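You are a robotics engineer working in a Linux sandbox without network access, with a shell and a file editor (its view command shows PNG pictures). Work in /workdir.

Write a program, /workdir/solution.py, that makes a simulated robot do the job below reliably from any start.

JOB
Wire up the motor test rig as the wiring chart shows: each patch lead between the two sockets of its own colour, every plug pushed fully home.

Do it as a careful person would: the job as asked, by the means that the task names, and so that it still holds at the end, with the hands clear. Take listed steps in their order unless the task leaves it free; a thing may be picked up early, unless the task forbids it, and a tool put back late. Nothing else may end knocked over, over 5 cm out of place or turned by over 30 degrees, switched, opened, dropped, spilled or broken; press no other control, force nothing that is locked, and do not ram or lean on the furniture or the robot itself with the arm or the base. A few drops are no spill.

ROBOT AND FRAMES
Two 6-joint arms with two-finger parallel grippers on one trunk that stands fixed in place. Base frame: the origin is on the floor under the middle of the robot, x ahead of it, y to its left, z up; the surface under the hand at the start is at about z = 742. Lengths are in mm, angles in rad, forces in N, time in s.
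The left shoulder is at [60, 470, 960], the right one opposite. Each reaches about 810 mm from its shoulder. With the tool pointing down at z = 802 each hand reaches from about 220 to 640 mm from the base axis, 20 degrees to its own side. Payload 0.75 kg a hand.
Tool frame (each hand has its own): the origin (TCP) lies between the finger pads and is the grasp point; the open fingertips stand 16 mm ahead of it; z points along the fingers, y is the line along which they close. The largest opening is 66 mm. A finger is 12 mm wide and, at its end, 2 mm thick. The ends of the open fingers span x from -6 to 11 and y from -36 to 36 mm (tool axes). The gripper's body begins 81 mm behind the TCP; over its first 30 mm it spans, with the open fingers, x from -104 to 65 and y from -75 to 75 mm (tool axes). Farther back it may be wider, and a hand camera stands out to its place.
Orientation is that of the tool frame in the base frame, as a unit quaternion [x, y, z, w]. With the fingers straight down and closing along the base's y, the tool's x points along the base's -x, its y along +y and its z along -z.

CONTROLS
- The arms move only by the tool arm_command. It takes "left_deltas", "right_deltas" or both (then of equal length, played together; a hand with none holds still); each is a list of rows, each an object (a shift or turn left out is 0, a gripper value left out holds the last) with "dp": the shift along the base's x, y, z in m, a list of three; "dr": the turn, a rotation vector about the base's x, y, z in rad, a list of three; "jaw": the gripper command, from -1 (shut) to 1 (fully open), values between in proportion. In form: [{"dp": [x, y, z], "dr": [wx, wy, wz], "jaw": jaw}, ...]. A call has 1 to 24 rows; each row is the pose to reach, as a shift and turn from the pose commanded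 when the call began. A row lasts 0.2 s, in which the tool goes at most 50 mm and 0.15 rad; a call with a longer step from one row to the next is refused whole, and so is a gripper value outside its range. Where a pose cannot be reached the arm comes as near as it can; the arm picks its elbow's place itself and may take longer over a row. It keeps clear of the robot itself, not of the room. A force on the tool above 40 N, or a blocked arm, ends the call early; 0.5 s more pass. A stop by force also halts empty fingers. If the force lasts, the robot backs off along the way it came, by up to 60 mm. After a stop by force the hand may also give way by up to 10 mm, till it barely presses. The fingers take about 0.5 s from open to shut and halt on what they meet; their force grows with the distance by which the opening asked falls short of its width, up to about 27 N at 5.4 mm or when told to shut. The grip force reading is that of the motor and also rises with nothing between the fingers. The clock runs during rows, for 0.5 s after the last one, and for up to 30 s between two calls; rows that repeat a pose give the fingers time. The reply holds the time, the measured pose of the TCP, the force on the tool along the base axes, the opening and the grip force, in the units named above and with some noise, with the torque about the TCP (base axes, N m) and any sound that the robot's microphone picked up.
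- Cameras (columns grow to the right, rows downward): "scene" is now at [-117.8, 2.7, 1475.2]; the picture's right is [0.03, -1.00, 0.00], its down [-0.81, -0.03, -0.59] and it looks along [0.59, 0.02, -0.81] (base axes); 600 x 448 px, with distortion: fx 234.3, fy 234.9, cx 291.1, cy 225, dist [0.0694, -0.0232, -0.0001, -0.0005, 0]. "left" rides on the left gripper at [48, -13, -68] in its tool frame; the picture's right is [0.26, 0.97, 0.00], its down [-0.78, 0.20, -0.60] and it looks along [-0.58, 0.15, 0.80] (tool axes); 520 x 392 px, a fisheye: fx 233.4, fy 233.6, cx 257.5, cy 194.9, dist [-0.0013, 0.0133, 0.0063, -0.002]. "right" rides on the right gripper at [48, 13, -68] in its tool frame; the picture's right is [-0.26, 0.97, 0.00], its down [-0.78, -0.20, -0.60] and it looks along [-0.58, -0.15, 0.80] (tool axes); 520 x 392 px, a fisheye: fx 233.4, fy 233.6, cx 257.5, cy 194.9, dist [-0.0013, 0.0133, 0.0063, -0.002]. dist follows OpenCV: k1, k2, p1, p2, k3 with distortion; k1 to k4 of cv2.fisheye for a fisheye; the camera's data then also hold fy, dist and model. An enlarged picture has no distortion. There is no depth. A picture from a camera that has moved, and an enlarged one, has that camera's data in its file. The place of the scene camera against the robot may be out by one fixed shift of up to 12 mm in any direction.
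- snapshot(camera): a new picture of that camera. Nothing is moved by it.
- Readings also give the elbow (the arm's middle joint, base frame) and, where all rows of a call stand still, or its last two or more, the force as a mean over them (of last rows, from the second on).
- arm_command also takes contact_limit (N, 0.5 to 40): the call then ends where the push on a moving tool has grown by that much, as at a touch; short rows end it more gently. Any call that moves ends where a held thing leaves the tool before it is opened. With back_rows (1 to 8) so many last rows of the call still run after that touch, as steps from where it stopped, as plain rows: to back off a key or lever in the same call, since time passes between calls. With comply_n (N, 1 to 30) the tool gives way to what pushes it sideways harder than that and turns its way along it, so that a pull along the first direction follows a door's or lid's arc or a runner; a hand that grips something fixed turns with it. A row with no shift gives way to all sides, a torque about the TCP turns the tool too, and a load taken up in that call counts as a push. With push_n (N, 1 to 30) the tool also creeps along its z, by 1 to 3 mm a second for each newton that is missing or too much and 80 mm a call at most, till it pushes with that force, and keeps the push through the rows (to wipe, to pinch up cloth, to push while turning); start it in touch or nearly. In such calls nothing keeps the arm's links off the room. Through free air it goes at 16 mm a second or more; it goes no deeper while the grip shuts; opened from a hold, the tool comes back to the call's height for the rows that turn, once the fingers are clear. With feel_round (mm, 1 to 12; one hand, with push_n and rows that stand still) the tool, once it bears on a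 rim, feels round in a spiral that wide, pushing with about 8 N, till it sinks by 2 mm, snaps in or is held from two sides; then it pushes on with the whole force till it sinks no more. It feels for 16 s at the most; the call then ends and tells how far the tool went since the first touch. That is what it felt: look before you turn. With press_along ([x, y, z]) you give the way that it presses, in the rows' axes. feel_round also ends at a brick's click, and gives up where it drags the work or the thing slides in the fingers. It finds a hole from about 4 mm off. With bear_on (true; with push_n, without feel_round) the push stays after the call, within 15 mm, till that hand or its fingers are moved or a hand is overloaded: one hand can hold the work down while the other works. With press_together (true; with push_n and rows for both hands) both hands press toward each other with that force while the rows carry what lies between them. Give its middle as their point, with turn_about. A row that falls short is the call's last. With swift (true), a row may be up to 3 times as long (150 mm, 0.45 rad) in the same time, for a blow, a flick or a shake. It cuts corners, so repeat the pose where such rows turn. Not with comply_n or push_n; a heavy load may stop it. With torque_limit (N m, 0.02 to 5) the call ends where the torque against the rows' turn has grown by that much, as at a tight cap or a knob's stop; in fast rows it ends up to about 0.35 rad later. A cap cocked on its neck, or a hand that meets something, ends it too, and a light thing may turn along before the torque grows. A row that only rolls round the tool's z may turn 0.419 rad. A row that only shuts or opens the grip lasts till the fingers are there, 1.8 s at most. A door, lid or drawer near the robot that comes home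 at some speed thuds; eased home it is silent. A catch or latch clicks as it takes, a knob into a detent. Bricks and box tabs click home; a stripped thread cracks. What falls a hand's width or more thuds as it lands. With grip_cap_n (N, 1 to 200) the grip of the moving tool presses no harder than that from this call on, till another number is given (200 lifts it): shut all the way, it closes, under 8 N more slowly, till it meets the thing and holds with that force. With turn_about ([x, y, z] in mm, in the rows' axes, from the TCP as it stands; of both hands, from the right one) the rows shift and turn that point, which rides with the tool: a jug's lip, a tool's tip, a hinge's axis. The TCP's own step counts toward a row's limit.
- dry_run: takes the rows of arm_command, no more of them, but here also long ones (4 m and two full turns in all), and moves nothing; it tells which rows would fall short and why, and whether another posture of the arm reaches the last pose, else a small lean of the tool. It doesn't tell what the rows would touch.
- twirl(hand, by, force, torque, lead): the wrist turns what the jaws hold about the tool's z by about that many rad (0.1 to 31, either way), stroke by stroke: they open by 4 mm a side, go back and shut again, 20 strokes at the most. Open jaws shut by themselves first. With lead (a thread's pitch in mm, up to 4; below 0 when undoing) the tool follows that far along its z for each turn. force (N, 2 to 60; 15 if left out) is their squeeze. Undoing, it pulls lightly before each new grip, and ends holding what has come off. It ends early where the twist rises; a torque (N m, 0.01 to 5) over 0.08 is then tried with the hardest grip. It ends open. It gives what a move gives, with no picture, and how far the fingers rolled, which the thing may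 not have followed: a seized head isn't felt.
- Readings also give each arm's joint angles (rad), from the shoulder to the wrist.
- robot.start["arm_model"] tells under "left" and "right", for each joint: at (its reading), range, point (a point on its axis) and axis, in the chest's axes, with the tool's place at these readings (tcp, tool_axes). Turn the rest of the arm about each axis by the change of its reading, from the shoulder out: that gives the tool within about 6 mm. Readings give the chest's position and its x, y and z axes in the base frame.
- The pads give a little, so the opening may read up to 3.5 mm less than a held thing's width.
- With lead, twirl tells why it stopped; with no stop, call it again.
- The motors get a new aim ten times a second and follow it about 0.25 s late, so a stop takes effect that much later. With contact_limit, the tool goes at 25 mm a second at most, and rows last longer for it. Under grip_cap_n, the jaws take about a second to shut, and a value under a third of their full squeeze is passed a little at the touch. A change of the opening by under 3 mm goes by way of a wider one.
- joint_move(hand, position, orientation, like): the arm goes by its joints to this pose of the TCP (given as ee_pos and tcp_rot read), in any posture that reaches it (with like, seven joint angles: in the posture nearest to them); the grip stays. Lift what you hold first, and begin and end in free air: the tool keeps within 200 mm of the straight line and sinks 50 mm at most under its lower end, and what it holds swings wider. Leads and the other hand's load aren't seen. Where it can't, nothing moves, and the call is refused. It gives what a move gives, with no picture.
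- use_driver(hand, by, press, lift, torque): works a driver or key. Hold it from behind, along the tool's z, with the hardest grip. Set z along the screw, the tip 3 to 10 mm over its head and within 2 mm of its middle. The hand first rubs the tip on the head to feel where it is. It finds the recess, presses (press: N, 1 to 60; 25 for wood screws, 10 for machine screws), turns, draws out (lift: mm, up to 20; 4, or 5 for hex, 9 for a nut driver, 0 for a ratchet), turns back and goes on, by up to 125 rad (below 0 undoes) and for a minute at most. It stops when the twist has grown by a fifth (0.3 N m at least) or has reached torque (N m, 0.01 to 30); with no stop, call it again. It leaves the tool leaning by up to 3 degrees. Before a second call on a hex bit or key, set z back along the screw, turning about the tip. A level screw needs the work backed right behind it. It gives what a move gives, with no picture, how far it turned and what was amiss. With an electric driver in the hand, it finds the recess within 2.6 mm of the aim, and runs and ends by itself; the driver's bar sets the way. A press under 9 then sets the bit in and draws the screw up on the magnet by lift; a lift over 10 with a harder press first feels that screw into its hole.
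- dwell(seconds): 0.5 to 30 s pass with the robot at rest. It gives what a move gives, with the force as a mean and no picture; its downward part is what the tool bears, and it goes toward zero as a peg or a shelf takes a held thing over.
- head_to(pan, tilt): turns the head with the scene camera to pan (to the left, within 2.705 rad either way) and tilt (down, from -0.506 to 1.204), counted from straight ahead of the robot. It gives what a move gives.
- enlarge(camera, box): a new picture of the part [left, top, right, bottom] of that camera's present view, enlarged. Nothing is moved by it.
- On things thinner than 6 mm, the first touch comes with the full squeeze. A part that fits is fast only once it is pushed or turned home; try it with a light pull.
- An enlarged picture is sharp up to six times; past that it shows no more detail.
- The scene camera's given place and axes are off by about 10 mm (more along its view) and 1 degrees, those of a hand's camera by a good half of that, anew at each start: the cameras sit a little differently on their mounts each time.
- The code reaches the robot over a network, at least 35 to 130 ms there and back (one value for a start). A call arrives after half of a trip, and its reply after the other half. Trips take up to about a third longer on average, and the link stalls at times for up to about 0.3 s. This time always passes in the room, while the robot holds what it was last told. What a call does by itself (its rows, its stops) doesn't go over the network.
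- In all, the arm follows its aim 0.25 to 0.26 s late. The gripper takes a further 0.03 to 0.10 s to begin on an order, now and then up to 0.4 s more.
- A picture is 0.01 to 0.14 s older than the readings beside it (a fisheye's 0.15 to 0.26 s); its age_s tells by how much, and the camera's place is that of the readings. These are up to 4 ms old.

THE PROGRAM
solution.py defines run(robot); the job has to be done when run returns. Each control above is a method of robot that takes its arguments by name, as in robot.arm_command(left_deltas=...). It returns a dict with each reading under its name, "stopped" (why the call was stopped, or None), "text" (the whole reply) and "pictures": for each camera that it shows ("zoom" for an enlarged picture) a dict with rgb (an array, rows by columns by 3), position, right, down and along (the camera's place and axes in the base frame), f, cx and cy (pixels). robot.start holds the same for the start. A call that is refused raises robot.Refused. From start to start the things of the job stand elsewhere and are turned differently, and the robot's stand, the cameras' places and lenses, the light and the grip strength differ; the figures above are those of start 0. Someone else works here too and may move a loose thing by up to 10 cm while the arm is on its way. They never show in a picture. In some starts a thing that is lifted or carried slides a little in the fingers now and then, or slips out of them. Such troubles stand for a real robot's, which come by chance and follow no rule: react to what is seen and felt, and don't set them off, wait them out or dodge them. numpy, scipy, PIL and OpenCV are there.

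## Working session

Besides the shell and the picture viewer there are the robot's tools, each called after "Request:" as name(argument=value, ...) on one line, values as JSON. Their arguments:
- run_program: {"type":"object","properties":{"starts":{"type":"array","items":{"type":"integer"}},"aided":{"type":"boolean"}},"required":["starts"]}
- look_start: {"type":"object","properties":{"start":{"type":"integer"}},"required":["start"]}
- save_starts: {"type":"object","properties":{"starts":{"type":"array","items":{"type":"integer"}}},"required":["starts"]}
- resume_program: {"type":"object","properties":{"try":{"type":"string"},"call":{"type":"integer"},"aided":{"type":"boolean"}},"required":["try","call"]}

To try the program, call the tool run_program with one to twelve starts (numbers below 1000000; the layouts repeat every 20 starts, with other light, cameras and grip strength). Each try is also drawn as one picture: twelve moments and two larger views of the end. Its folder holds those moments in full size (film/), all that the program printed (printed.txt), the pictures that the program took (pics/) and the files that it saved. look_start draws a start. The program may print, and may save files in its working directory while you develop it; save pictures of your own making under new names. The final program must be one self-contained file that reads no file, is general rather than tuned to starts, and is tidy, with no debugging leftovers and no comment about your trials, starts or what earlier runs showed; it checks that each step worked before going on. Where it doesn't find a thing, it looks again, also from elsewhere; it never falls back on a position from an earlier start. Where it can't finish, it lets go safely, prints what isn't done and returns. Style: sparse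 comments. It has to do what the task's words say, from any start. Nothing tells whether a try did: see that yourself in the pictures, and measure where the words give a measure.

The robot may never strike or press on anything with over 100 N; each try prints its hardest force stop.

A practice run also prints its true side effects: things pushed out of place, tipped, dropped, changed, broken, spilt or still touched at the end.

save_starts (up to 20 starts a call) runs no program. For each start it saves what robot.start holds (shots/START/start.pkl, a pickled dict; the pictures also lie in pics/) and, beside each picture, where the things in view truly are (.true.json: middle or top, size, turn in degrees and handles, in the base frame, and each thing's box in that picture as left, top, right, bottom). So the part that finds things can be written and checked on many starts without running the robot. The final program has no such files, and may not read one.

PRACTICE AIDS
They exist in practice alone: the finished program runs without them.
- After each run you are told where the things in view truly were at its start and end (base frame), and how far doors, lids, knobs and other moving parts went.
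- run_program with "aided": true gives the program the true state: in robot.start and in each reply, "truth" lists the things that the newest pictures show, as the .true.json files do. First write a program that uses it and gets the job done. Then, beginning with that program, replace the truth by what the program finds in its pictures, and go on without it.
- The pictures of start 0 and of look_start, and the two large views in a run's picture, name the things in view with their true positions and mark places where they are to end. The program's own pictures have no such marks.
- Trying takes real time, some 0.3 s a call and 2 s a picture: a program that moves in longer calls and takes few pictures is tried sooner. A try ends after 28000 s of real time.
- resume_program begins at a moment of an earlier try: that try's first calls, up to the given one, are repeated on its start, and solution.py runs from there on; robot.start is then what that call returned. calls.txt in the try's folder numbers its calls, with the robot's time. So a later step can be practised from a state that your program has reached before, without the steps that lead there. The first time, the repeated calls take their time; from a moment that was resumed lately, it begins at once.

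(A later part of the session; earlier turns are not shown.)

```bash
cd /workdir; sed -n 420,800p solution.py
```

```text
        if self.sights:
            *posture, read = map(np.array, zip(*self.postures))
            index, rays, places, noise = map(np.array, zip(*self.sights))

        def cost(y):
            x = y * self.SPREAD
            mount = nudge(self.mount, x[21:])
            e = (unit(apply(inverse(mount), tip_places)) - tip_rays) / 0.001
            if self.sights:
                T = (self.departure(x, *posture) @ read @ mount)[index]
                seen = unit(((places - T[:, :3, 3])[:, None] @ T[:, :3, :3])[:, 0])
                e = np.r_[(seen - rays) / noise[:, None], e]
            size = (e * e).sum(1, keepdims=True) / 4 + 1e-9
            return np.r_[(e * np.sqrt(2 * (np.sqrt(1 + size) - 1) / size)).ravel(), y]
        fit = least_squares(cost, self.x / self.SPREAD, xtol=1e-4, ftol=1e-4, max_nfev=30)
        self.x = fit.x * self.SPREAD
        return np.linalg.norm(fit.fun[:3 * len(self.sights)].reshape(-1, 3), axis=1)


def read_pose(reply, hand):
    return frame(Rot.from_quat(reply[hand + '_tcp_rot']).as_matrix(), reply[hand + '_ee_pos'])

# Points of a plug seen from above: along, across, whether they show its colour, weight.
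PATTERN = np.array([(a, b, 1, 1) for a in (-11.5, -6, 0, 6, 11.5) for b in (-3.5, 0, 3.5)]
                   + [(a, b, 1, 1) for a in (-17, -23) for b in (-1.3, 1.3)] + [(-29, 0, 1, 2)]
                   + [(a, b, 0, 1.5) for a in (17.5, 22) for b in (-3, 0, 3)]
                   + [(a, b, 0, 0.5) for a in (-10, 0, 10) for b in (-8, 8)]
                   + [(a, b, 0, 0.5) for a in (-19, -25) for b in (-6.5, 6.5)], float)
Fit = namedtuple('Fit', 'pose share misfit')


def lying(x, y, yaw):
    return frame(rot(Z * yaw), (x, y, LYING_Z))


def heading(T):
    return np.arctan2(T[1, 0], T[0, 0])


def dragged(plug, grip, pull):
    """Where a plug comes to lie when a point of its cable is drawn along."""
    place = plug[:2, 3]
    length = np.linalg.norm(place - grip[:2])
    for head in np.linspace(grip, grip + pull, 6)[1:, :2]:
        way = unit(place - head)
        place = head + length * way
    return lying(*place, np.arctan2(way[1], way[0]))


class TopView:
    """The table as seen from above at the height of lying plugs, a pixel to a millimetre."""

    def __init__(self, views, low, high):
        self.low = np.array(low, float)
        self.P = grid(np.r_[self.low, LYING_Z], X, np.arange(high[0] - low[0]), Y, np.arange(high[1] - low[1]))
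        self.rgb, seen = mosaic(views, self.P)
        self.mat, self.views = mat_colour(self.rgb[seen]), views
        member = memberships(self.rgb, self.mat, COLOURS + ['mat'])
        bare = cv2.blur(member.pop('mat') * seen, (3, 3)) > 0.8
        table = cv2.morphologyEx(bare.astype(np.uint8), cv2.MORPH_CLOSE, np.ones((45, 45))) * seen
        self.table = table.astype(np.float32)
        self.member = {c: m * table for c, m in member.items()}
        self.solid = {c: cv2.morphologyEx(m, cv2.MORPH_OPEN, np.ones((2, 2))) for c, m in self.member.items()}
        self.solid['black'] = np.minimum(1.5 * cv2.dilate(self.solid['black'], np.ones((3, 3))), 1)
        beside = {c: cv2.dilate(cv2.erode(m, np.ones((2, 2))), np.ones((6, 6))) > 0.5 for c, m in self.member.items()}
        for c, lighter in SHADE_OF.items():
            self.solid[c] = self.solid[c] * ~np.any([beside[other] for other in lighter], 0)
        self.leads = sum(self.solid.values())

    def best_view(self, point):
        return min(self.views, key=lambda v: np.abs(v.project(point) / v.rgb.shape[1::-1] - 0.5).max())

    def read(self, im, xy):
        uv = (xy - self.low)[..., ::-1].astype(np.float32)
        return cv2.remap(im, uv.reshape(len(uv), -1, 2), None, cv2.INTER_LINEAR).reshape(xy.shape[:-1])

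    def plugs(self, colour, allowed=True, least=0.55):
        """Plugs of a colour as (score, pose), the best first."""
        member = cv2.morphologyEx(self.member[colour], cv2.MORPH_CLOSE, np.ones((3, 3)))
        core = cv2.blur(member, (7, 7)) * allowed
        spots = (core > 0.55) & (core >= cv2.dilate(core, np.ones((5, 5))) - 0.12)
        spots[::2, ::2] = spots[1::2, 1::2] = False
        places = self.P[spots][np.argsort(-core[spots])[:1200], :2]
        if not len(places):
            return []
        yaws = np.arange(0, 2 * np.pi, np.pi / 24)
        offsets = np.stack([PATTERN[:, :2] @ rot(Z * a)[:2, :2].T for a in yaws])
        sign = PATTERN[:, 3] * (2 * PATTERN[:, 2] - 1)
        score = self.read(member, places[:, None, None] + offsets) @ sign / sign[sign > 0].sum()
        found = []
        while score.max() > least and len(found) < 5:
            i, j = np.unravel_index(np.argmax(score), score.shape)
            pose = lying(*places[i], yaws[j])
            found.append((score[i, j], pose))
            d = np.abs((places - places[i]) @ pose[:2, :2])
            score[(d[:, 0] < 24) & (d[:, 1] < 8)] = 0
        return found

    def covered(self, im, pose, along, across):
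        """The mean of a map over a patch that is given in a lying pose's axes."""
        return self.read(im, apply(pose, grid(np.zeros(3), X, along, Y, across))[..., :2]).mean()

    def on_table(self, point, margin):
        """Whether the mat goes on for a margin on either side of a point."""
        return self.covered(self.table, lying(365, point[1], 0), np.arange(-40, 41, 10), [-margin, margin]) > 0.7

    def follow(self, colour, xy, yaw):
        """Follows a cable in steps of 4 mm, also under others. Returns lying poses that point the way that it goes on."""
        own, turns = np.minimum(1.4 * cv2.GaussianBlur(self.solid[colour], (0, 0), 1), 1), np.linspace(-0.9, 0.9, 13)
        paths, scores, best = np.array([[[*xy, yaw]]]), np.zeros(1), (0, [])
        while paths.shape[1] < CABLE / 4 + 20 and scores[0] > best[0] - 8:
            yaws = paths[:, -1, 2:] + turns
            ends = paths[:, -1:, :2] + 4 * np.dstack([np.cos(yaws), np.sin(yaws)])
            fresh = (((ends[:, :, None] - paths[:, None, :-3, :2]) ** 2).sum(-1) > 64).all(-1)
            gain = np.maximum(self.read(own, ends) * fresh, 0.5 * self.read(self.leads, ends)) - 0.5 - 0.9 * np.abs(turns)
            steps, totals = np.dstack([ends, yaws]).reshape(-1, 3), (scores[:, None] + gain).ravel()
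            order = np.argsort(-totals)
            kept = order[np.sort(np.unique(np.round(steps[order] / [3, 3, 0.35]) @ [1e6, 1e3, 1], return_index=True)[1])[:120]]
            paths, scores = np.concatenate([paths[kept // len(turns)], steps[kept, None]], 1), totals[kept]
            if scores[0] > best[0]:
                best = scores[0], paths[0, 1:]
        return [lying(*step) for step in best[1]]


CHAMFER = 0.35
RIMS = [(BARREL_END, BARREL_R - CHAMFER), (-BARREL_END, BARREL_R - CHAMFER), (-BARREL_END, TAIL_R[0]), (TAIL_END, TAIL_R[1]),
        (TAIL_END, 1.8), (TAIL_END - 8, 1.8), (PIN_END, 2), (BARREL_END, 2)]


def plug_bodies(pose):
    """The barrel, tail, cable stub and pin of a plug, each as the points of its two rims."""
    a = np.arange(0, 2 * np.pi, np.pi / 8)
    rims = [np.c_[np.full(len(a), s), r * np.cos(a), r * np.sin(a)] for s, r in RIMS]
    return [apply(pose, np.r_[rims[i], rims[i + 1]]) for i in (0, 2, 4, 6)]


def outline(view, pose):
    """Points of a plug's coloured silhouette in its own frame, with their outward normals in the picture."""
    eye = apply(inverse(pose), view.T[:3, 3])
    angle = np.arctan2(eye[2], eye[1])
    round_ = angle + np.arange(0, 2 * np.pi, np.pi / 16)

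    def points(s, r, a):
        return np.stack(np.broadcast_arrays(s, r * np.cos(a), r * np.sin(a)), -1)

    def shown(P):
        return view.project(apply(pose, P))
    rims = [points(s, r, round_) for s, r in RIMS]
    hulls = [view.project(body) for body in plug_bodies(pose)]
    P, along, part = [], [], []
    for i, count, swell in ((0, 8, CHAMFER), (2, 5, 0)):
        s, r = (np.linspace(RIMS[i], RIMS[i + 1], count + 2)[1:-1] + [0, swell]).T
        for side in (1, -1):
            P.append(points(s, r, angle + side * np.arccos(np.minimum(r / np.hypot(*eye[1:]), 1))))
            along.append(np.tile(X, (count, 1)))
            part += [i // 2] * count
    for i in (0, 1, 3):
        P.append(rims[i])
        along.append(np.cross(X, unit(rims[i] * [0, 1, 1])))
        part += [i // 2] * len(round_)
    P, along, part = np.concatenate(P), np.concatenate(along), np.array(part)
    uv = shown(P)
    normal = unit(shown(P + 0.1 * along) - uv)[:, ::-1] * [1, -1]
    normal *= np.sign(((uv - np.array([h.mean(0) for h in hulls])[part]) * normal).sum(1))[:, None]
    scale = view.f[0] / np.linalg.norm(eye)
    depth = np.array([depth_in(uv + normal * 0.35 * scale, h) for h in hulls])
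    keep = (depth.max(0) < 0) & (depth[part, np.arange(len(P))] < -0.25 * scale)
    return P[keep], normal[keep], scale


def fit_plug(view, colour, pose, spread, mat, covers=(), reaches=(3.5, 2, 1.2, 0.8)):
    """Fits a plug's silhouette. `spread` is the doubt of its pose in its own axes: three shifts, pitch and yaw.
    `covers` are bodies that hide it, or only blend with a black plug if marked as behind it.
    The share is that of the visible outline which lies on an edge of its colour."""
    def moved(y):
        x = y * spread
        return pose @ frame(rot([0, x[3], x[4]]), x[:3])
    y = np.zeros(5)
    for reach in reaches:
        P, normal, scale = outline(view, moved(y))
        uv = view.project(apply(moved(y), P))
        clear = np.ones(len(P), bool)
        for corners, behind in covers:
            if not behind or colour == 'black':
                clear &= depth_in(uv, view.project(corners)) < -0.6 * scale
        P, normal, uv = P[clear], normal[clear], uv[clear]
        if len(P) < 10:
            return Fit(pose, 0, np.inf)
        step = max(0.1 * scale, 0.5)
        w, n = max(int(0.4 * scale / step), 2), int(reach * scale / step) + 2
        t = np.arange(-n - w, n + w + 1) * step
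        rgb, ok = view.at(uv[:, None] + t[:, None] * normal[:, None])
        member = memberships(rgb, mat, [colour])[colour]
        value = np.dstack([rgb / mat, member])
        sums = np.cumsum(np.pad(value, ((0, 0), (1, 0), (0, 0))), 1) / w
        inner, outer = sums[:, w:-w - 1] - sums[:, :-2 * w - 1], sums[:, 2 * w + 1:] - sums[:, w + 1:-w]
        contrast = np.linalg.norm((inner - outer)[..., :3], axis=-1)
        edge = np.sqrt(contrast) * np.maximum(inner - outer, 0)[..., 3] * np.exp(-0.3 * (t[w:-w] / t[-w]) ** 2) * ok[:, w:-w]
        best = np.clip(edge.argmax(1), 1, 2 * n - 1)
        rows = np.arange(len(P))
        near = np.clip(best[:, None] + np.arange(-w // 2, w // 2 + 2), 0, 2 * n)
        weight = contrast[rows[:, None], near] ** 6 + 1e-12
        target = uv + normal * ((t[w:-w][near] * weight).sum(1) / weight.sum(1) + 0.25 * scale * (colour == 'black'))[:, None]
        good = edge[rows, best] > 0.12
        if good.sum() < 8:
            return Fit(pose, 0, np.inf)
        noise = max(0.12 * scale, 0.4)

        def misfit(y):
            return ((view.project(apply(moved(y), P)) - target) * normal).sum(1)[good] / noise
        trust = np.ones(good.sum())
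        for _ in range(5):
            e = misfit(y)
            J = np.stack([(misfit(y + 1e-3 * d) - e) / 1e-3 for d in np.eye(5)], 1)
            y = y - np.linalg.solve(0.25 * (J.T * trust) @ J + np.eye(5), 0.25 * (J.T * trust) @ e + y)
            trust = 1 / (1 + (misfit(y) / (1 + reach)) ** 2)
    e = misfit(y)
    return Fit(moved(y), (np.abs(e) < 3).sum() / len(P), (np.log1p(e * e).sum() + 2.5 * (len(P) - len(e))) / len(P))


def standing_out(view, socket):
    """How far the plug in a socket stands out, from the shading at its rims; None if they don't show."""
    outs, a = np.arange(-1.5, 12, 0.1), np.linspace(-0.7, 0.7, 9)
    arc, score = np.c_[0 * a, np.sin(a), np.cos(a)], 0
    for (s, r), shade, sign in ((RIMS[0], 0.2, 1), (RIMS[1], 1.4, -1), (RIMS[3], -0.4, -1)):
        P = socket + (s - BARREL_END - shade - outs)[:, None, None] * X + r * arc
        near, far = (np.log(view.sample(P + d * X)[0].mean(-1) + 15) for d in (-0.8, 0.8))
        score += np.tanh(sign * np.median(near - far, 1) / 0.45)  # no single edge is enough: it may be a cable's
    return outs[score.argmax()] if score.max() > 1.1 else None


def overlaid(view, colour, pose, mat, covers):
    """The share of the barrel's visible side that other leads cover. Thin streaks are gloss."""
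    eye = apply(inverse(pose), view.T[:3, 3])
    a = np.arctan2(eye[2], eye[1]) + np.linspace(-0.8, 0.8, 9)
    uv = view.project(apply(pose, np.arange(-13, 14, 0.5)[:, None, None] * X + BARREL_R * np.c_[0 * a, np.cos(a), np.sin(a)]))
    shown = np.all([depth_in(uv, view.project(corners)) < -4 for corners, _ in covers], 0)
    things = np.pad(strange(view.at(uv)[0], mat, colour) * shown, 1)
    return cv2.morphologyEx(things, cv2.MORPH_OPEN, np.ones((3, 3))).sum() / max(shown.sum(), 1)


def attitude(yaw, tilt):
    """Fingers down and leaning forward by `tilt` degrees."""
    return rot(Z * yaw) @ rot(-Y * np.radians(tilt)) @ np.diag([-1.0, 1, -1])


def enlarge(robot, camera, lens, pose, points, margin=0):
    lens.T = pose
    uv, size = lens.project(np.asarray(points, float)), np.array(lens.rgb.shape[1::-1])
    low, high = np.clip(uv.min(0) - margin, 0, size - 40), np.clip(uv.max(0) + margin, 40, size)
    box = [int(v) for v in (*low, *np.maximum(high, low + 40))]
    return View(robot.enlarge(camera=camera, box=box)['pictures']['zoom'])


def steps_to(a, b):
    """Poses from one to another, no farther apart than a row may go."""
    d = difference(b, a)
    count = int(max(np.linalg.norm(d[:3]) / 48, np.linalg.norm(d[3:]) / 0.14)) + 1
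    return [nudge(a, d * (i + 1) / count) for i in range(count)]


class Arm(Geometry):
    """Moves a hand to true poses, making up for the sag and the friction of its joints."""
    STIFFNESS = np.array([74, 230, 230, 40, 72, 14]) * 1000.0

    def __init__(self, robot, hand):
        super().__init__(robot.start, hand)
        self.robot, self.hand, self.side = robot, hand, 1 if hand == 'left' else -1
        self.lens = View(robot.start['pictures'][hand])
        self.snapped = False
        self.update(robot.start)
        self.start_afresh()

    def update(self, reply):
        self.read = read_pose(reply, self.hand)
        self.q = np.array(reply[self.hand + '_joint angles'])[self.JOINTS]
        self.gap, self.force = reply[self.hand + '_finger_gap'], np.array(reply[self.hand + '_wrist_force'])
        self.snapped |= 'snap' in str(reply.get('heard'))
        if reply.get('stopped'):
            self.start_afresh()

    def start_afresh(self):
        self.slack, self.load = np.zeros(6), np.zeros(6)
        self.aim = self.command(self.read)

    @property
    def pose(self):
        return self.true(self.read, self.q)

    def play(self, q):
        """Half the width of the band in which friction holds each joint."""
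        _, axes, points = self.chain(q)
        return np.array([5, 2.5 - 0.023 * np.cross(axes[1], points[4] - points[1])[2], 6.3, 1.2, 1.4, 4]) / 1000

    def command(self, read, load=np.zeros(6)):
        """The command that holds the tool at this reading while it exerts a force and a torque."""
        q = self.angles(read)
        T, axes, points = self.chain(q)
        elbow, wrist, tool = (np.cross(axes, c - points)[:, 2] / 1e6 for c in (points[2], points[4], T[:3, 3]))
        sag = np.array([0, 75 * elbow[1] - 46 * wrist[1] + 46 * tool[1], 46 * wrist[2] + 2 * tool[2], 55 * tool[3], 62 * tool[4], 0])
        give = np.c_[np.cross(axes, T[:3, 3] - points), axes] @ load / self.STIFFNESS
        return nudge(read, difference(self.chain(q + sag + self.slack * self.play(q) + give)[0], T))

    def line(self, a, b, speed, least):
        """Rows along a straight line. Where the wrist swings far, the hand turns as its joints would by themselves."""
        d, qa, qb = difference(b, a), self.angles(a), self.angles(b)

        def at(share):
            T = nudge(a, d * share)
            return frame(self.chain(qa + share * (qb - qa))[0][:3, :3], T[:3, 3]) if np.abs(qb - qa)[3:].max() > 0.7 else T
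        turn = max(np.linalg.norm(difference(at(s + 0.125), at(s))[3:]) for s in np.arange(0, 1, 0.125)) * 8
        size = max(np.linalg.norm(d[:3]) / 34, turn / 0.1, least) / speed
        steps = np.r_[0.5, np.ones(int(size)), 0.5, 0.2] if size > 1 else np.ones(2)
        return [at(share) for share in np.cumsum(steps) / steps.sum()]

    def move(self, *goals, gap=None, speed=1.0, rest=1, touch=False, load=np.zeros(6)):
        """Goes through the goals, taking up a load on the way. Returns whether nothing stopped it or held it back."""
        path, aims = [self.read], []
        for goal in map(self.to_read, goals):
            path += self.line(path[-1], shifted(goal, intrusion(goal) * X), speed, np.abs(load - self.load)[:3].max() / 6)
        q = np.array([self.angles(T) for T in path])
        for T, step, now in zip(path[1:], np.diff(q, axis=0), np.linspace(self.load, load, len(path))[1:]):
            self.slack = np.clip(self.slack + np.clip(step / 6e-4, -1, 1), -1, 1)
            aims += steps_to(aims[-1] if aims else self.aim, self.command(T, now))
        self.load = load
        aims += aims[-1:] * rest
        for first in range(0, len(aims), 24):
            rows = [dict(dp=list(d[:3] / 1000), dr=list(d[3:])) for d in (difference(a, self.aim) for a in aims[first:first + 24])]
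            if gap is not None:
                rows[0]['jaw'] = gap / 33 - 1
            reply = self.robot.arm_command(**{self.hand + '_deltas': rows})
            self.aim = aims[first + len(rows) - 1]
            self.update(reply)
            if 'out of reach' in reply['text']:
                self.start_afresh()
                if "robot's body" in reply['text']:
                    self.update(self.robot.arm_command(**{self.hand + '_deltas': [dict(dp=[0.015, 0, 0])]}))
                    self.start_afresh()
                return False
            if reply['stopped']:
                return False
        there = np.linalg.norm(difference(path[-1], self.read)[:3]) < 9
        if not touch and (there or self.gap > 14):
            if np.linalg.norm(difference(path[-1], path[0])[:3]) < 45:
                self.slack = np.clip(self.slack + (q[-1] - self.angles(self.read)) / self.play(q[-1]), -1, 1)
            self.aim = self.command(self.read)
        return there

    def settle(self, goal, tolerance):
        """Corrects until the fingertips are within a tolerance of the goal's, for each of the tool's axes.
        Returns whether the way was free."""
        for _ in range(3):
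            miss = apply(inverse(goal) @ self.pose, 14 * Z) - 14 * Z
            if (np.abs(miss) < tolerance).all():
                break
            if not self.move(goal):
                return False
        return True

    def unwind(self):
        """Turns the wrist back if it has flipped over."""
        q = self.angles(self.read)
        if np.abs(q - self.q).max() > 1:
            with suppress(self.robot.Refused):
                self.update(self.robot.joint_move(hand=self.hand, position=list(self.read[:3, 3]), like=list(np.insert(q, 2, 0)),
                                                  orientation=list(Rot.from_matrix(self.read[:3, :3]).as_quat())))
            self.start_afresh()

    def grip(self, gap):
        self.update(self.robot.arm_command(**{self.hand + '_deltas': [dict(jaw=gap / 33 - 1)]}))

    def snapshot(self):
        return self.place(View(self.robot.snapshot(camera=self.hand)['pictures'][self.hand]), self.q)

    def zoom(self, points, margin=0):
        eye = self.pose @ nudge(self.mount, self.x[21:])
        return self.place(enlarge(self.robot, self.hand, self.lens, eye, points, margin), self.q)

    def fingers(self, view, length=30):
        """Each finger's corners, and whether it is the one on the far side from the camera."""
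        return [(apply(view.tool, finger(self.gap, side, length)), side == self.side) for side in (1, -1)]
```

```bash
cd /workdir; sed -n 800,1170p solution.py
```

```text
        return [(apply(view.tool, finger(self.gap, side, length)), side == self.side) for side in (1, -1)]

    def see_tips(self, view, reach):
        rays = [find_fingertip(view, view.tool, self.gap, side, reach) for side in (1, -1)]
        if any(ray is None for ray in rays):
            return False
        self.tips = list(zip(rays, fingertips(self.gap)))
        self.learn()
        return True


def hand_points(gap):
    """Points on the outside of the fingers and the gripper's body, in the tool frame."""
    fingers = [finger(gap, side, length)[4:] - np.outer([0, 0, 1, 1], 0.14 * length * X)
               for length in np.r_[0:45:3, 45:97:8] for side in (1, -1)]
    return np.concatenate(fingers + [list(product(np.linspace(-104, 65, 7), np.linspace(-75, 75, 5), (-81, -111)))])


def sockets_of(colour):
    return [k for k, (c, _) in enumerate(SOCKETS) if c == colour]


class Bench:
    """What is known of the rig and the leads."""

    def __init__(self, robot):
        self.robot, self.lens = robot, View(robot.start['pictures']['scene'])
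        self.filled, self.pushed = set(), set()  # sockets with a plug; those where it was pushed home
        self.stands = defaultdict(list)  # for each socket: how far its plug has seemed to stand out
        self.missed = []  # colour and place of each plug that wasn't taken up

    def scene_views(self):
        corners = np.array([[x, self.middle + y, z] for x, z in ((230, TABLE), (580, 820)) for y in (-200, 200)])
        views = [enlarge(self.robot, 'scene', self.lens, self.eye, corners + y * Y) for y in (330, 0, -330)]
        for v in views:
            v.T = self.eye
        return views

    def survey(self):
        for pan, tilt in ((0, 0.92), (0.2, 0.8), (-0.2, 0.8), (0, 1.05)):
            self.robot.head_to(pan=pan, tilt=tilt)
            self.eye, self.middle = View(self.robot.snapshot(camera='scene')['pictures']['scene']).told, 0
            rig = find_rig(self.scene_views())
            if rig:
                self.S, self.eye = rig
                self.face, self.middle = self.S[0, 0], self.S[:, 1].mean()
                return True
        return False

    def empty(self, colour):
        return [k for k in sockets_of(colour) if k not in self.filled]

    def anchors(self, colour):
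        """Where this lead's cable leaves its seated plugs."""
        return [self.S[k] + (TAIL_END - BARREL_END) * X for k in sockets_of(colour) if k in self.filled]

    def look(self):
        self.top = TopView(self.scene_views(), (200, self.middle - 520), (640, self.middle + 520))
        for k in range(len(SOCKETS)):
            self.check_socket(k)
        self.loose = {colour: self.find_plugs(colour, self.top) for colour in COLOURS}

    def check_socket(self, k):
        socket, view = self.S[k], self.top.best_view(self.S[k])
        disc = socket + [(DISC_R + 1.5) * rot(X * a)[:, 1] for a in np.arange(0, 6.3, 0.4)]
        fit = min((fit_plug(view, SOCKETS[k][0], frame(p=socket - (BARREL_END + out) * X), [3, 0.5, 0.05, 0.002, 0.02], self.top.mat,
                            [(disc, False)], (2, 1.2, 0.8)) for out in (0, 4, 8)), key=lambda f: f.misfit)
        if fit.share > 0.55:
            self.filled.add(k)
            out = standing_out(view, socket)
            if out is not None:
                self.stands[k].append(out)
        elif fit.share < 0.3 and k in self.filled and find_socket(view, socket, 2) is not None:
            self.note_empty(k)

    def note_push(self, k):
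        self.pushed.add(k)
        self.stands[k] = []

    def note_empty(self, k):
        self.filled.remove(k)
        self.pushed.discard(k)
        self.stands[k] = []

    def proud(self, k):
        """How far the plug in a socket may stand out. Creeping counts for more, as it is measured more finely."""
        stands, bias = self.stands[k], np.median([0, 0, 0] + [s[-1] for s in self.stands.values() if s])
        if k not in self.pushed:
            return np.inf
        return max(stands[-1] - min(bias, 0.7), 1.35 * (stands[-1] - stands[0])) if stands else 0

    def misses(self, colour, plug):
        return sum(c == colour and np.linalg.norm(place - plug[:3, 3]) < 12 for c, place in self.missed)

    def find_plugs(self, colour, top):
        wanted, found = len(self.empty(colour)), []
        free = (top.P[..., 0] < self.face - 4) | (np.abs(top.P[..., 1] - self.middle) > 335)
        for score, pose in top.plugs(colour, free) if wanted else []:
            fit = fit_plug(top.best_view(pose[:3, 3]), colour, pose, [3, 2, 0.3, 0.02, 0.15], top.mat)
            if score + fit.share > 1.3:
                found.append((score + fit.share - 0.15 * self.misses(colour, fit.pose), fit.pose))
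        found.sort(key=lambda f: -f[0])
        return [pose for _, pose in found[:wanted]]

    def clear(self, tool, gap, margin, own=None):
        """Whether the hand keeps off the rig, what stands on it and the seated plugs."""
        P = apply(tool, hand_points(gap))
        height = np.interp(P[:, 0] - self.face, [-margin - 0.01, -margin, 25, 100, 110], [-99, 76, 95, 95, 400])
        height += 45 * (P[:, 0] > self.face + 55) * (np.abs(P[:, 1] - self.S[-4:, 1].mean()) < 45)
        hit = (np.abs(P[:, 1] - self.middle) < 330) & (P[:, 2] < TABLE + height)
        for k in self.filled - {own}:
            d = P - self.S[k]
            hit |= (d[:, 0] > -43) & (np.hypot(d[:, 1], np.maximum(d[:, 2], 0)) < BARREL_R + 1.5) & (d[:, 2] > -12)
        x, y, z = apply(inverse(tool), (self.S[list(self.filled), None] - np.outer([5, 25, 45], X)).reshape(-1, 3)).T
        return not (hit.any() or ((x > -114) & (x < 75) & (np.abs(y) < 85) & (z < -60)).any())

    def clutter(self, colour, plug):
        """How much of each other colour lies where the fingers would close on a plug."""
        patch = np.arange(-12, 11, 2), np.arange(-12, 13)
        return {c: 8 * self.top.covered(m, plug, *patch) for c, m in self.top.solid.items() if c != colour}

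    def cable(self, colour, plug):
        return self.top.follow(colour, apply(plug, TAIL_END * X)[:2], heading(plug) + np.pi)

    def across(self, colour, plug, steps):
        """For each colour, at how many of the first steps of a loose plug's cable it shows on top."""
        path = np.array([[T[:2, 3] for T in [plug] + self.cable(colour, plug)[:steps]]])
        return {c: (self.top.read(m, path) > 0.6).sum() for c, m in self.top.solid.items()}

    def overhung(self, colour, plug):
        """Whether a lead that is plugged in hangs over a loose plug or shuts it in."""
        across = self.across(colour, plug, 20)
        return sum(share + across[c] for c, share in self.clutter(colour, plug).items() if self.anchors(c)) > 0.3

    def drapes(self, plug):
        """For each lead, how surely it will hang over this place once both its plugs are in."""
        a, b = self.S[[sockets_of(c) for c in COLOURS], 1].T
        width = (a - b) / 2 * (1 - (max(self.face - plug[0, 3], 0) / 180) ** 2)
        return dict(zip(COLOURS, sigmoid((width + 24 - np.abs(plug[1, 3] - (a + b) / 2)) / 6)))

    def crowding(self, colour, plug):
        """How unfit a place is for leaving a plug."""
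        patch = np.arange(-36, 37, 3), np.arange(-20, 21, 2)
        leads, own = (self.top.covered(m, plug, *patch) for m in (self.top.leads, self.top.solid[colour]))
        hung = max(share for c, share in self.drapes(plug).items() if c != colour)
        return (12 * (leads - own) + 1.5 * hung + max(plug[0, 3] - self.face + 160, 0) / 40 + max(315 - plug[0, 3], 0) / 20
                + 1.2 * (1 - plug[0, 0]) + abs(plug[1, 3] - self.S[self.empty(colour), 1].mean()) / 300)

    def order(self, late):
        """The leads still to do, in the order in which they get least in each other's way."""
        todo = [c for c in COLOURS if self.empty(c)]
        before = np.zeros((len(todo), len(todo)))
        for i, a in enumerate(todo):
            crowds, under = [self.clutter(a, p) for p in self.loose[a]], [self.across(a, p, 42) for p in self.loose[a]]
            for j, b in enumerate(todo):
                if a != b:
                    covers = sum(self.drapes(p)[a] * max(p[0, 3] - self.face + 190, 0) / 120 for p in self.loose[b])
                    before[i, j] = (covers + sum(2 * crowd[b] for crowd in crowds) + min(sum(n[b] for n in under), 1.5)
                                    + 4 * (a in late) + 2 * (len(self.empty(a)) > len(self.empty(b))) + 0.01 * (j < i))
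        best = {(): (0, [])}
        for size in range(1, len(todo) + 1):
            for group in combinations(range(len(todo)), size):
                rests = [(i, tuple(j for j in group if j != i)) for i in group]
                best[group] = min((before[i, list(rest)].sum() + best[rest][0], [i] + best[rest][1]) for i, rest in rests)
        return [todo[i] for i in best[tuple(range(len(todo)))][1]]

    def trace(self, colour):
        """Follows a lead toward a loose end from its seated plug, or else from where it shows best.
        Returns points of it with their distance from that end."""
        for tail in self.anchors(colour):
            ray = tail - self.eye[:3, 3]
            path = self.top.follow(colour, (tail + ray * (LYING_Z - tail[2]) / ray[2])[:2], np.pi)
            return [(pose, min(CABLE + 30, 4 * len(path)) - 4 * n) for n, pose in enumerate(path)]
        core = cv2.blur(self.top.solid[colour], (3, 3)) * (self.top.P[..., 0] < self.face - 10)
        start = self.top.P.reshape(-1, 3)[core.argmax(), :2]
        path = max((self.top.follow(colour, start, yaw) for yaw in np.arange(0, 6.3, 0.8)), key=len)
        return [(pose, 4 * (len(path) - n)) for n, pose in enumerate(path)]

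    def guess_plug(self, colour):
        """Where a loose plug that doesn't show may lie: beyond the last that is seen of its cable."""
        for pose, length in self.trace(colour)[-1:]:
            return pose @ frame(p=(length - TAIL_END) * X)
        return lying(self.face - 120, self.S[sockets_of(colour), 1].mean(), 0)

    def handholds(self, colour, plug):
        """Points by which a loose plug's cable can be taken, as (cost, pose, distance from the plug)."""
        points = [(pose, 4 * n) for n, pose in enumerate(self.cable(colour, plug), 1)] if self.loose[colour] else self.trace(colour)
        own, others = self.top.solid[colour], self.top.leads - self.top.solid[colour]
        hanging = [pose[:3, 3] for pose, _ in self.trace(colour)[:28]] if self.anchors(colour) else []
        for pose, length in points[::2]:
            if 12 < length < 180 and self.top.covered(own, pose, np.arange(-8, 9, 2), np.arange(-1, 2)) > 0.45:
                near, far = (self.top.covered(self.top.leads, pose, np.arange(-n, n + 1, 2), np.r_[-n:-3, 4:n + 1]) for n in (11, 22))
                caught = self.top.covered(others, pose, np.arange(-9, 10), np.arange(-8, 9))
                aloft = any(np.linalg.norm(pose[:3, 3] - point) < 9 for point in hanging)
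                yield 15 * (near + far) + 30 * caught + 3 * aloft + abs(length - 90) / 100 + 1.5 * self.misses(colour, pose), pose, length

    def pulls(self, colour, plug):
        """Ways to draw a plug into the open by its cable, as (cost, grip, pull, where the plug comes to lie)."""
        others = sum(m * (1 if self.empty(c) else 5) for c, m in self.top.solid.items() if c != colour)
        for cost, pose, length in self.handholds(colour, plug):
            grip = pose[:3, 3]
            for far, angle in product((40, 70, 100, 130), np.arange(0, 2 * np.pi, np.pi / 8)):
                path = lying(*grip[:2], angle)
                end, toward = apply(path, far * X), path[:3, 0] @ unit(plug[:3, 3] - grip)
                slack = all(np.linalg.norm(end - a) < CABLE - length - 25 for a in self.anchors(colour))
                if slack and 225 < end[0] < self.face - 60 and toward < 0.1 and self.top.on_table(end, 30):
                    rest = dragged(plug, grip, end - grip)
                    swept = self.top.covered(others, path, np.arange(0, far + 10, 2), np.arange(-14, 15, 2)) * far / 4
                    yield cost + swept + 1 + toward + self.crowding(colour, rest), pose, end - grip, rest

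OPEN, LET_GO = 21.0, 17.0
CARRY_Z = TABLE + 83
PIN = PIN_END - BARREL_END
TILTS = {30: 0, 22: 0.3, 38: 0.4, 15: 0.6, 45: 1, 8: 1.2}  # leans of the hand, with their costs
# Where the pin is aimed against the middle of a socket, and how the aim is varied after a miss: outward and upward.
AIM, SEARCH = (-0.3, 0.7), np.array([(0, 0), (0, 0), (-0.3, -1.3), (-1, 0.5), (1, -0.4), (0.7, 1.1), (1.7, -1.1), (-1.6, -0.7)])
# How a plug may have slipped in the fingers: along itself, upward, and in pitch.
SLIPS = (0, 0, 0), (5, 0, 0), (-5, 0, 0), (0, 0, 0.2), (0, 0, -0.2), (0, -4, 0), (0, 4, 0), (0, 0, 0.4), (0, 0, -0.4), (-10, 0, 0)
Way = namedtuple('Way', 'cost arm tilt plug k')


def box_round(pose, low, high):
    return apply(pose, list(product(*zip(low, high))))


def grasp_pose(plug, tilt):
    """The tool's pose with the fingertips on both sides of a plug's barrel, as low as its underside.
    Upright fingers take it farther back, to stay clear of the panel."""
    R, back = attitude(heading(plug), tilt), 5.5 + max(20 - tilt, 0) / 4
    return frame(R, plug[:3, 3] - back * rot(Z * heading(plug))[:, 0] - BARREL_R * Z - R @ [6, 0, 16])


def backed(tool, distance):
    return tool @ frame(p=-distance * Z)


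def raised(tool, height):
    return shifted(tool, max(height - tool[2, 3], 0) * Z)


def holds_plug(arm):
    return 8.5 < arm.gap < 11.5


class Job:
    def __init__(self, robot):
        self.arms = [Arm(robot, 'left'), Arm(robot, 'right')]
        self.bench = Bench(robot)
        self.fails, self.stuck, self.moves, self.pushes, self.hauls = (Counter() for _ in range(5))

    def park(self):
        for arm in self.arms:
            rest = frame(attitude(0, 30), (330, 480 * arm.side, 950))
            for _ in range(3):
                if np.linalg.norm(difference(arm.pose, rest)[:3]) < 40:
                    break
                arm.move(*[raised(arm.pose, 860)] * int(arm.pose[2, 3] < 850), rest, gap=OPEN, rest=0)
                arm.unwind()

    def see_sockets(self, arm, view, reach):
        S, hidden = self.bench.S, [corners for corners, _ in arm.fingers(view, 48)]
        found = {k: find_socket(view, S[k], reach, hidden) for k in range(len(S)) if unit(S[k] - view.T[:3, 3])[0] > 0.55}
        return {k: p for k, p in found.items() if p is not None}

    def find_camera(self, arm):
        """Learns where the hand's camera sits, from the fingertips. Returns whether they showed."""
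        for y in (260, 200, 140, 80, 320, 230, 110):
            arm.move(frame(attitude(0, 6), (340, y * arm.side, 880)), gap=OPEN)
            view = arm.zoom(apply(arm.pose, fingertips(OPEN)), 55)
            arm.mat = mat_colour(view.rgb)
            if arm.see_tips(view, 14) and arm.see_tips(arm.place(view, arm.q), 2):
                break
        return bool(arm.tips)

    def tour(self, arm, aside):
        """Learns how the arm's readings depart from the sockets that it sees. Returns whether enough of them fit."""
        side, S, face = arm.side, self.bench.S, self.bench.face
        end = S[0 if side > 0 else -1, 1] * side
        stations = [(-100, min(end - 50, 250), 870, -0.2, 45), (-130, 50, 860, 0.3, 45), (-70, 20, 840, -0.3, 38),
                    (-60, end / 2, 840, -0.35, 35), (-60, end - 30, 840, 0.3, 30)]
        arm.postures, arm.sights, views = [], [], []
        arm.learn()
        for x, y, z, yaw, most in stations:
            poses = [frame(attitude(yaw * side, tilt), (face + x, (y + aside) * side, z)) for tilt in range(most, 5, -4)]
            arm.move(poses[np.argmin([arm.strain(pose) + 0.3 * i for i, pose in enumerate(poses)])], gap=66, rest=3)
            view = arm.snapshot()
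            found = self.see_sockets(arm, view, 8) if len(arm.postures) > 1 else {}
            if len(found) < 4:
                row = match_row([view], arm.mat, face, view.T[1, 3], 260, 4, 4)
                found = {k: p for k, p in row.items() if np.linalg.norm(p - S[k]) < 100}
            arm.saw(view, found.values(), S[list(found)])
            arm.learn()
            views.append(view)
        for reach in (6, 3):
            arm.postures, arm.sights = [], []
            for view in views:
                found = self.see_sockets(arm, arm.place(view, view.q), reach)
                arm.saw(view, found.values(), S[list(found)])
            misfit = arm.learn()
        return len(arm.postures) > 3 and (misfit < 1.5).sum() > 25

    def calibrate(self, arm):
        done = self.find_camera(arm) and (any(self.tour(arm, aside) for aside in (0, -20, 20)) or len(arm.postures) > 2)
        self.park()
        return done

    def reach_cost(self, arm, plug, tilt):
        tool = grasp_pose(plug, tilt)
        cost = TILTS[tilt] + max(arm.strain(tool), arm.strain(backed(tool, 50)))
        free = cost < np.inf and self.bench.clear(tool, OPEN, 6) and not intrusion(arm.to_read(backed(tool, 15), 1))
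        return cost if free else np.inf

    def takes(self, plug):
        """The arms and leans that reach something lying at this pose, with their costs."""
        options = [(self.reach_cost(arm, plug, tilt), arm, tilt) for arm in self.arms for tilt in TILTS]
        return sorted((o for o in options if o[0] < np.inf), key=lambda o: o[0])

    def seat_cost(self, arm, k, tool, spare=False):
        leeway, margin = (0, 3.5) if spare else (0.05, 1)
        cost = max(arm.strain(tool, leeway), arm.strain(shifted(tool, -48 * X), leeway))
        return cost if cost < np.inf and self.bench.clear(tool, LET_GO, margin, k) else np.inf

    def seat_pose(self, arm, k, held, spare=False):
        """The cheapest turn of a held plug about its pin that lets the arm seat it, as (cost, the plug's pose)."""
        seats = {roll: frame(rot(-X * np.radians(roll) * arm.side), self.bench.S[k] - BARREL_END * X) for roll in (0, 8, -8, 15, -15, 22)}
        return min(((abs(roll) / 16 + self.seat_cost(arm, k, seat @ inverse(held), spare), seat) for roll, seat in seats.items()),
                   key=lambda o: o[0])

    def ways(self, plug, k):
        """Ways to take a plug to a socket, the cheapest first. Those that need a stop on the table cost 10 more."""
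        return sorted((Way(cost + min(self.seat_pose(arm, k, inverse(grasp_pose(plug, tilt)) @ plug, True)[0], 10), arm, tilt, plug, k)
                       for cost, arm, tilt in self.takes(plug)), key=lambda w: w.cost)

    def best_way(self, colour):
        bench, options = self.bench, []
        for plug, k in product(bench.loose[colour], bench.empty(colour)):
            socket, misses = bench.S[k], bench.misses(colour, plug)
            cost = 2 * sum(bench.clutter(colour, plug).values()) + 1.5 * misses + np.linalg.norm(socket - plug[:3, 3]) / 400
            for other in (p[:3, 3] for p in bench.loose[colour] if p is not plug):
                # Better not to pass over the lead's other plug, to twist the lead or to drag that plug along.
                cost += 0.7 * ((socket[1] - plug[1, 3]) * (other[1] - plug[1, 3]) > 0)
                cost += 0.5 * ((k == sockets_of(colour)[0]) != (plug[1, 3] > other[1]))
                cost += max(np.linalg.norm(socket - other) - 0.8 * CABLE, 0) / 60
            options += [w._replace(cost=w.cost + cost + misses % 2 * (w.tilt > 20)) for w in self.ways(plug, k)]
        return min(options, key=lambda w: w.cost, default=None)

    def locate(self, arm, view, colour, plug):
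        """Finds a plug in a hand picture; it may lie raised on other leads."""
        fits, ray = [], self.bench.eye[:3, 3] - plug[:3, 3]
        for height in (0, 8, 16, 26):
            fits.append(fit_plug(view, colour, shifted(plug, ray * height / ray[2]), [4, 4, 2, 0.15 if height else 0.04, 0.08],
                                 arm.mat, arm.fingers(view), (5, 3, 1.5, 0.8)))
            if fits[-1].share > 0.8:
                break
        pose, share, _ = min(fits, key=lambda f: f.misfit)
        ray, height = view.T[:3, 3] - pose[:3, 3], pose[2, 3] - LYING_Z
        if share < 0.5:
            return None
        return lying(*(pose[:3, 3] - ray * height / ray[2])[:2], heading(pose)) if height < 3.5 else pose

    def aim_fingers(self, view, colour, plug, mat):
        """Where the fingers have the most room, as (what is still in their way, shift along the plug, room left and right)."""
        along, across = np.arange(-17, 14), np.arange(-15, 15.1, 0.5)
        uv = view.project(apply(plug, grid(-3 * Z, X, along, Y, across)))
        things = strange(view.at(uv)[0], mat, colour, depth_in(uv, view.project(np.concatenate(plug_bodies(plug)))) > -0.008 * view.f[0])
        options = []
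        for shift, left, right in product((0, -2.5, -5), (5, 3, 1.5), (5, 3, 1.5)):
            patch = things[np.abs(along - shift + 2) < 9][:, (across < BARREL_R + left + 2) & (across > -BARREL_R - right - 2)]
            options.append((patch.sum() / 2 - shift + 6 / left + 6 / right, shift, left, right))
        return min(options)
```

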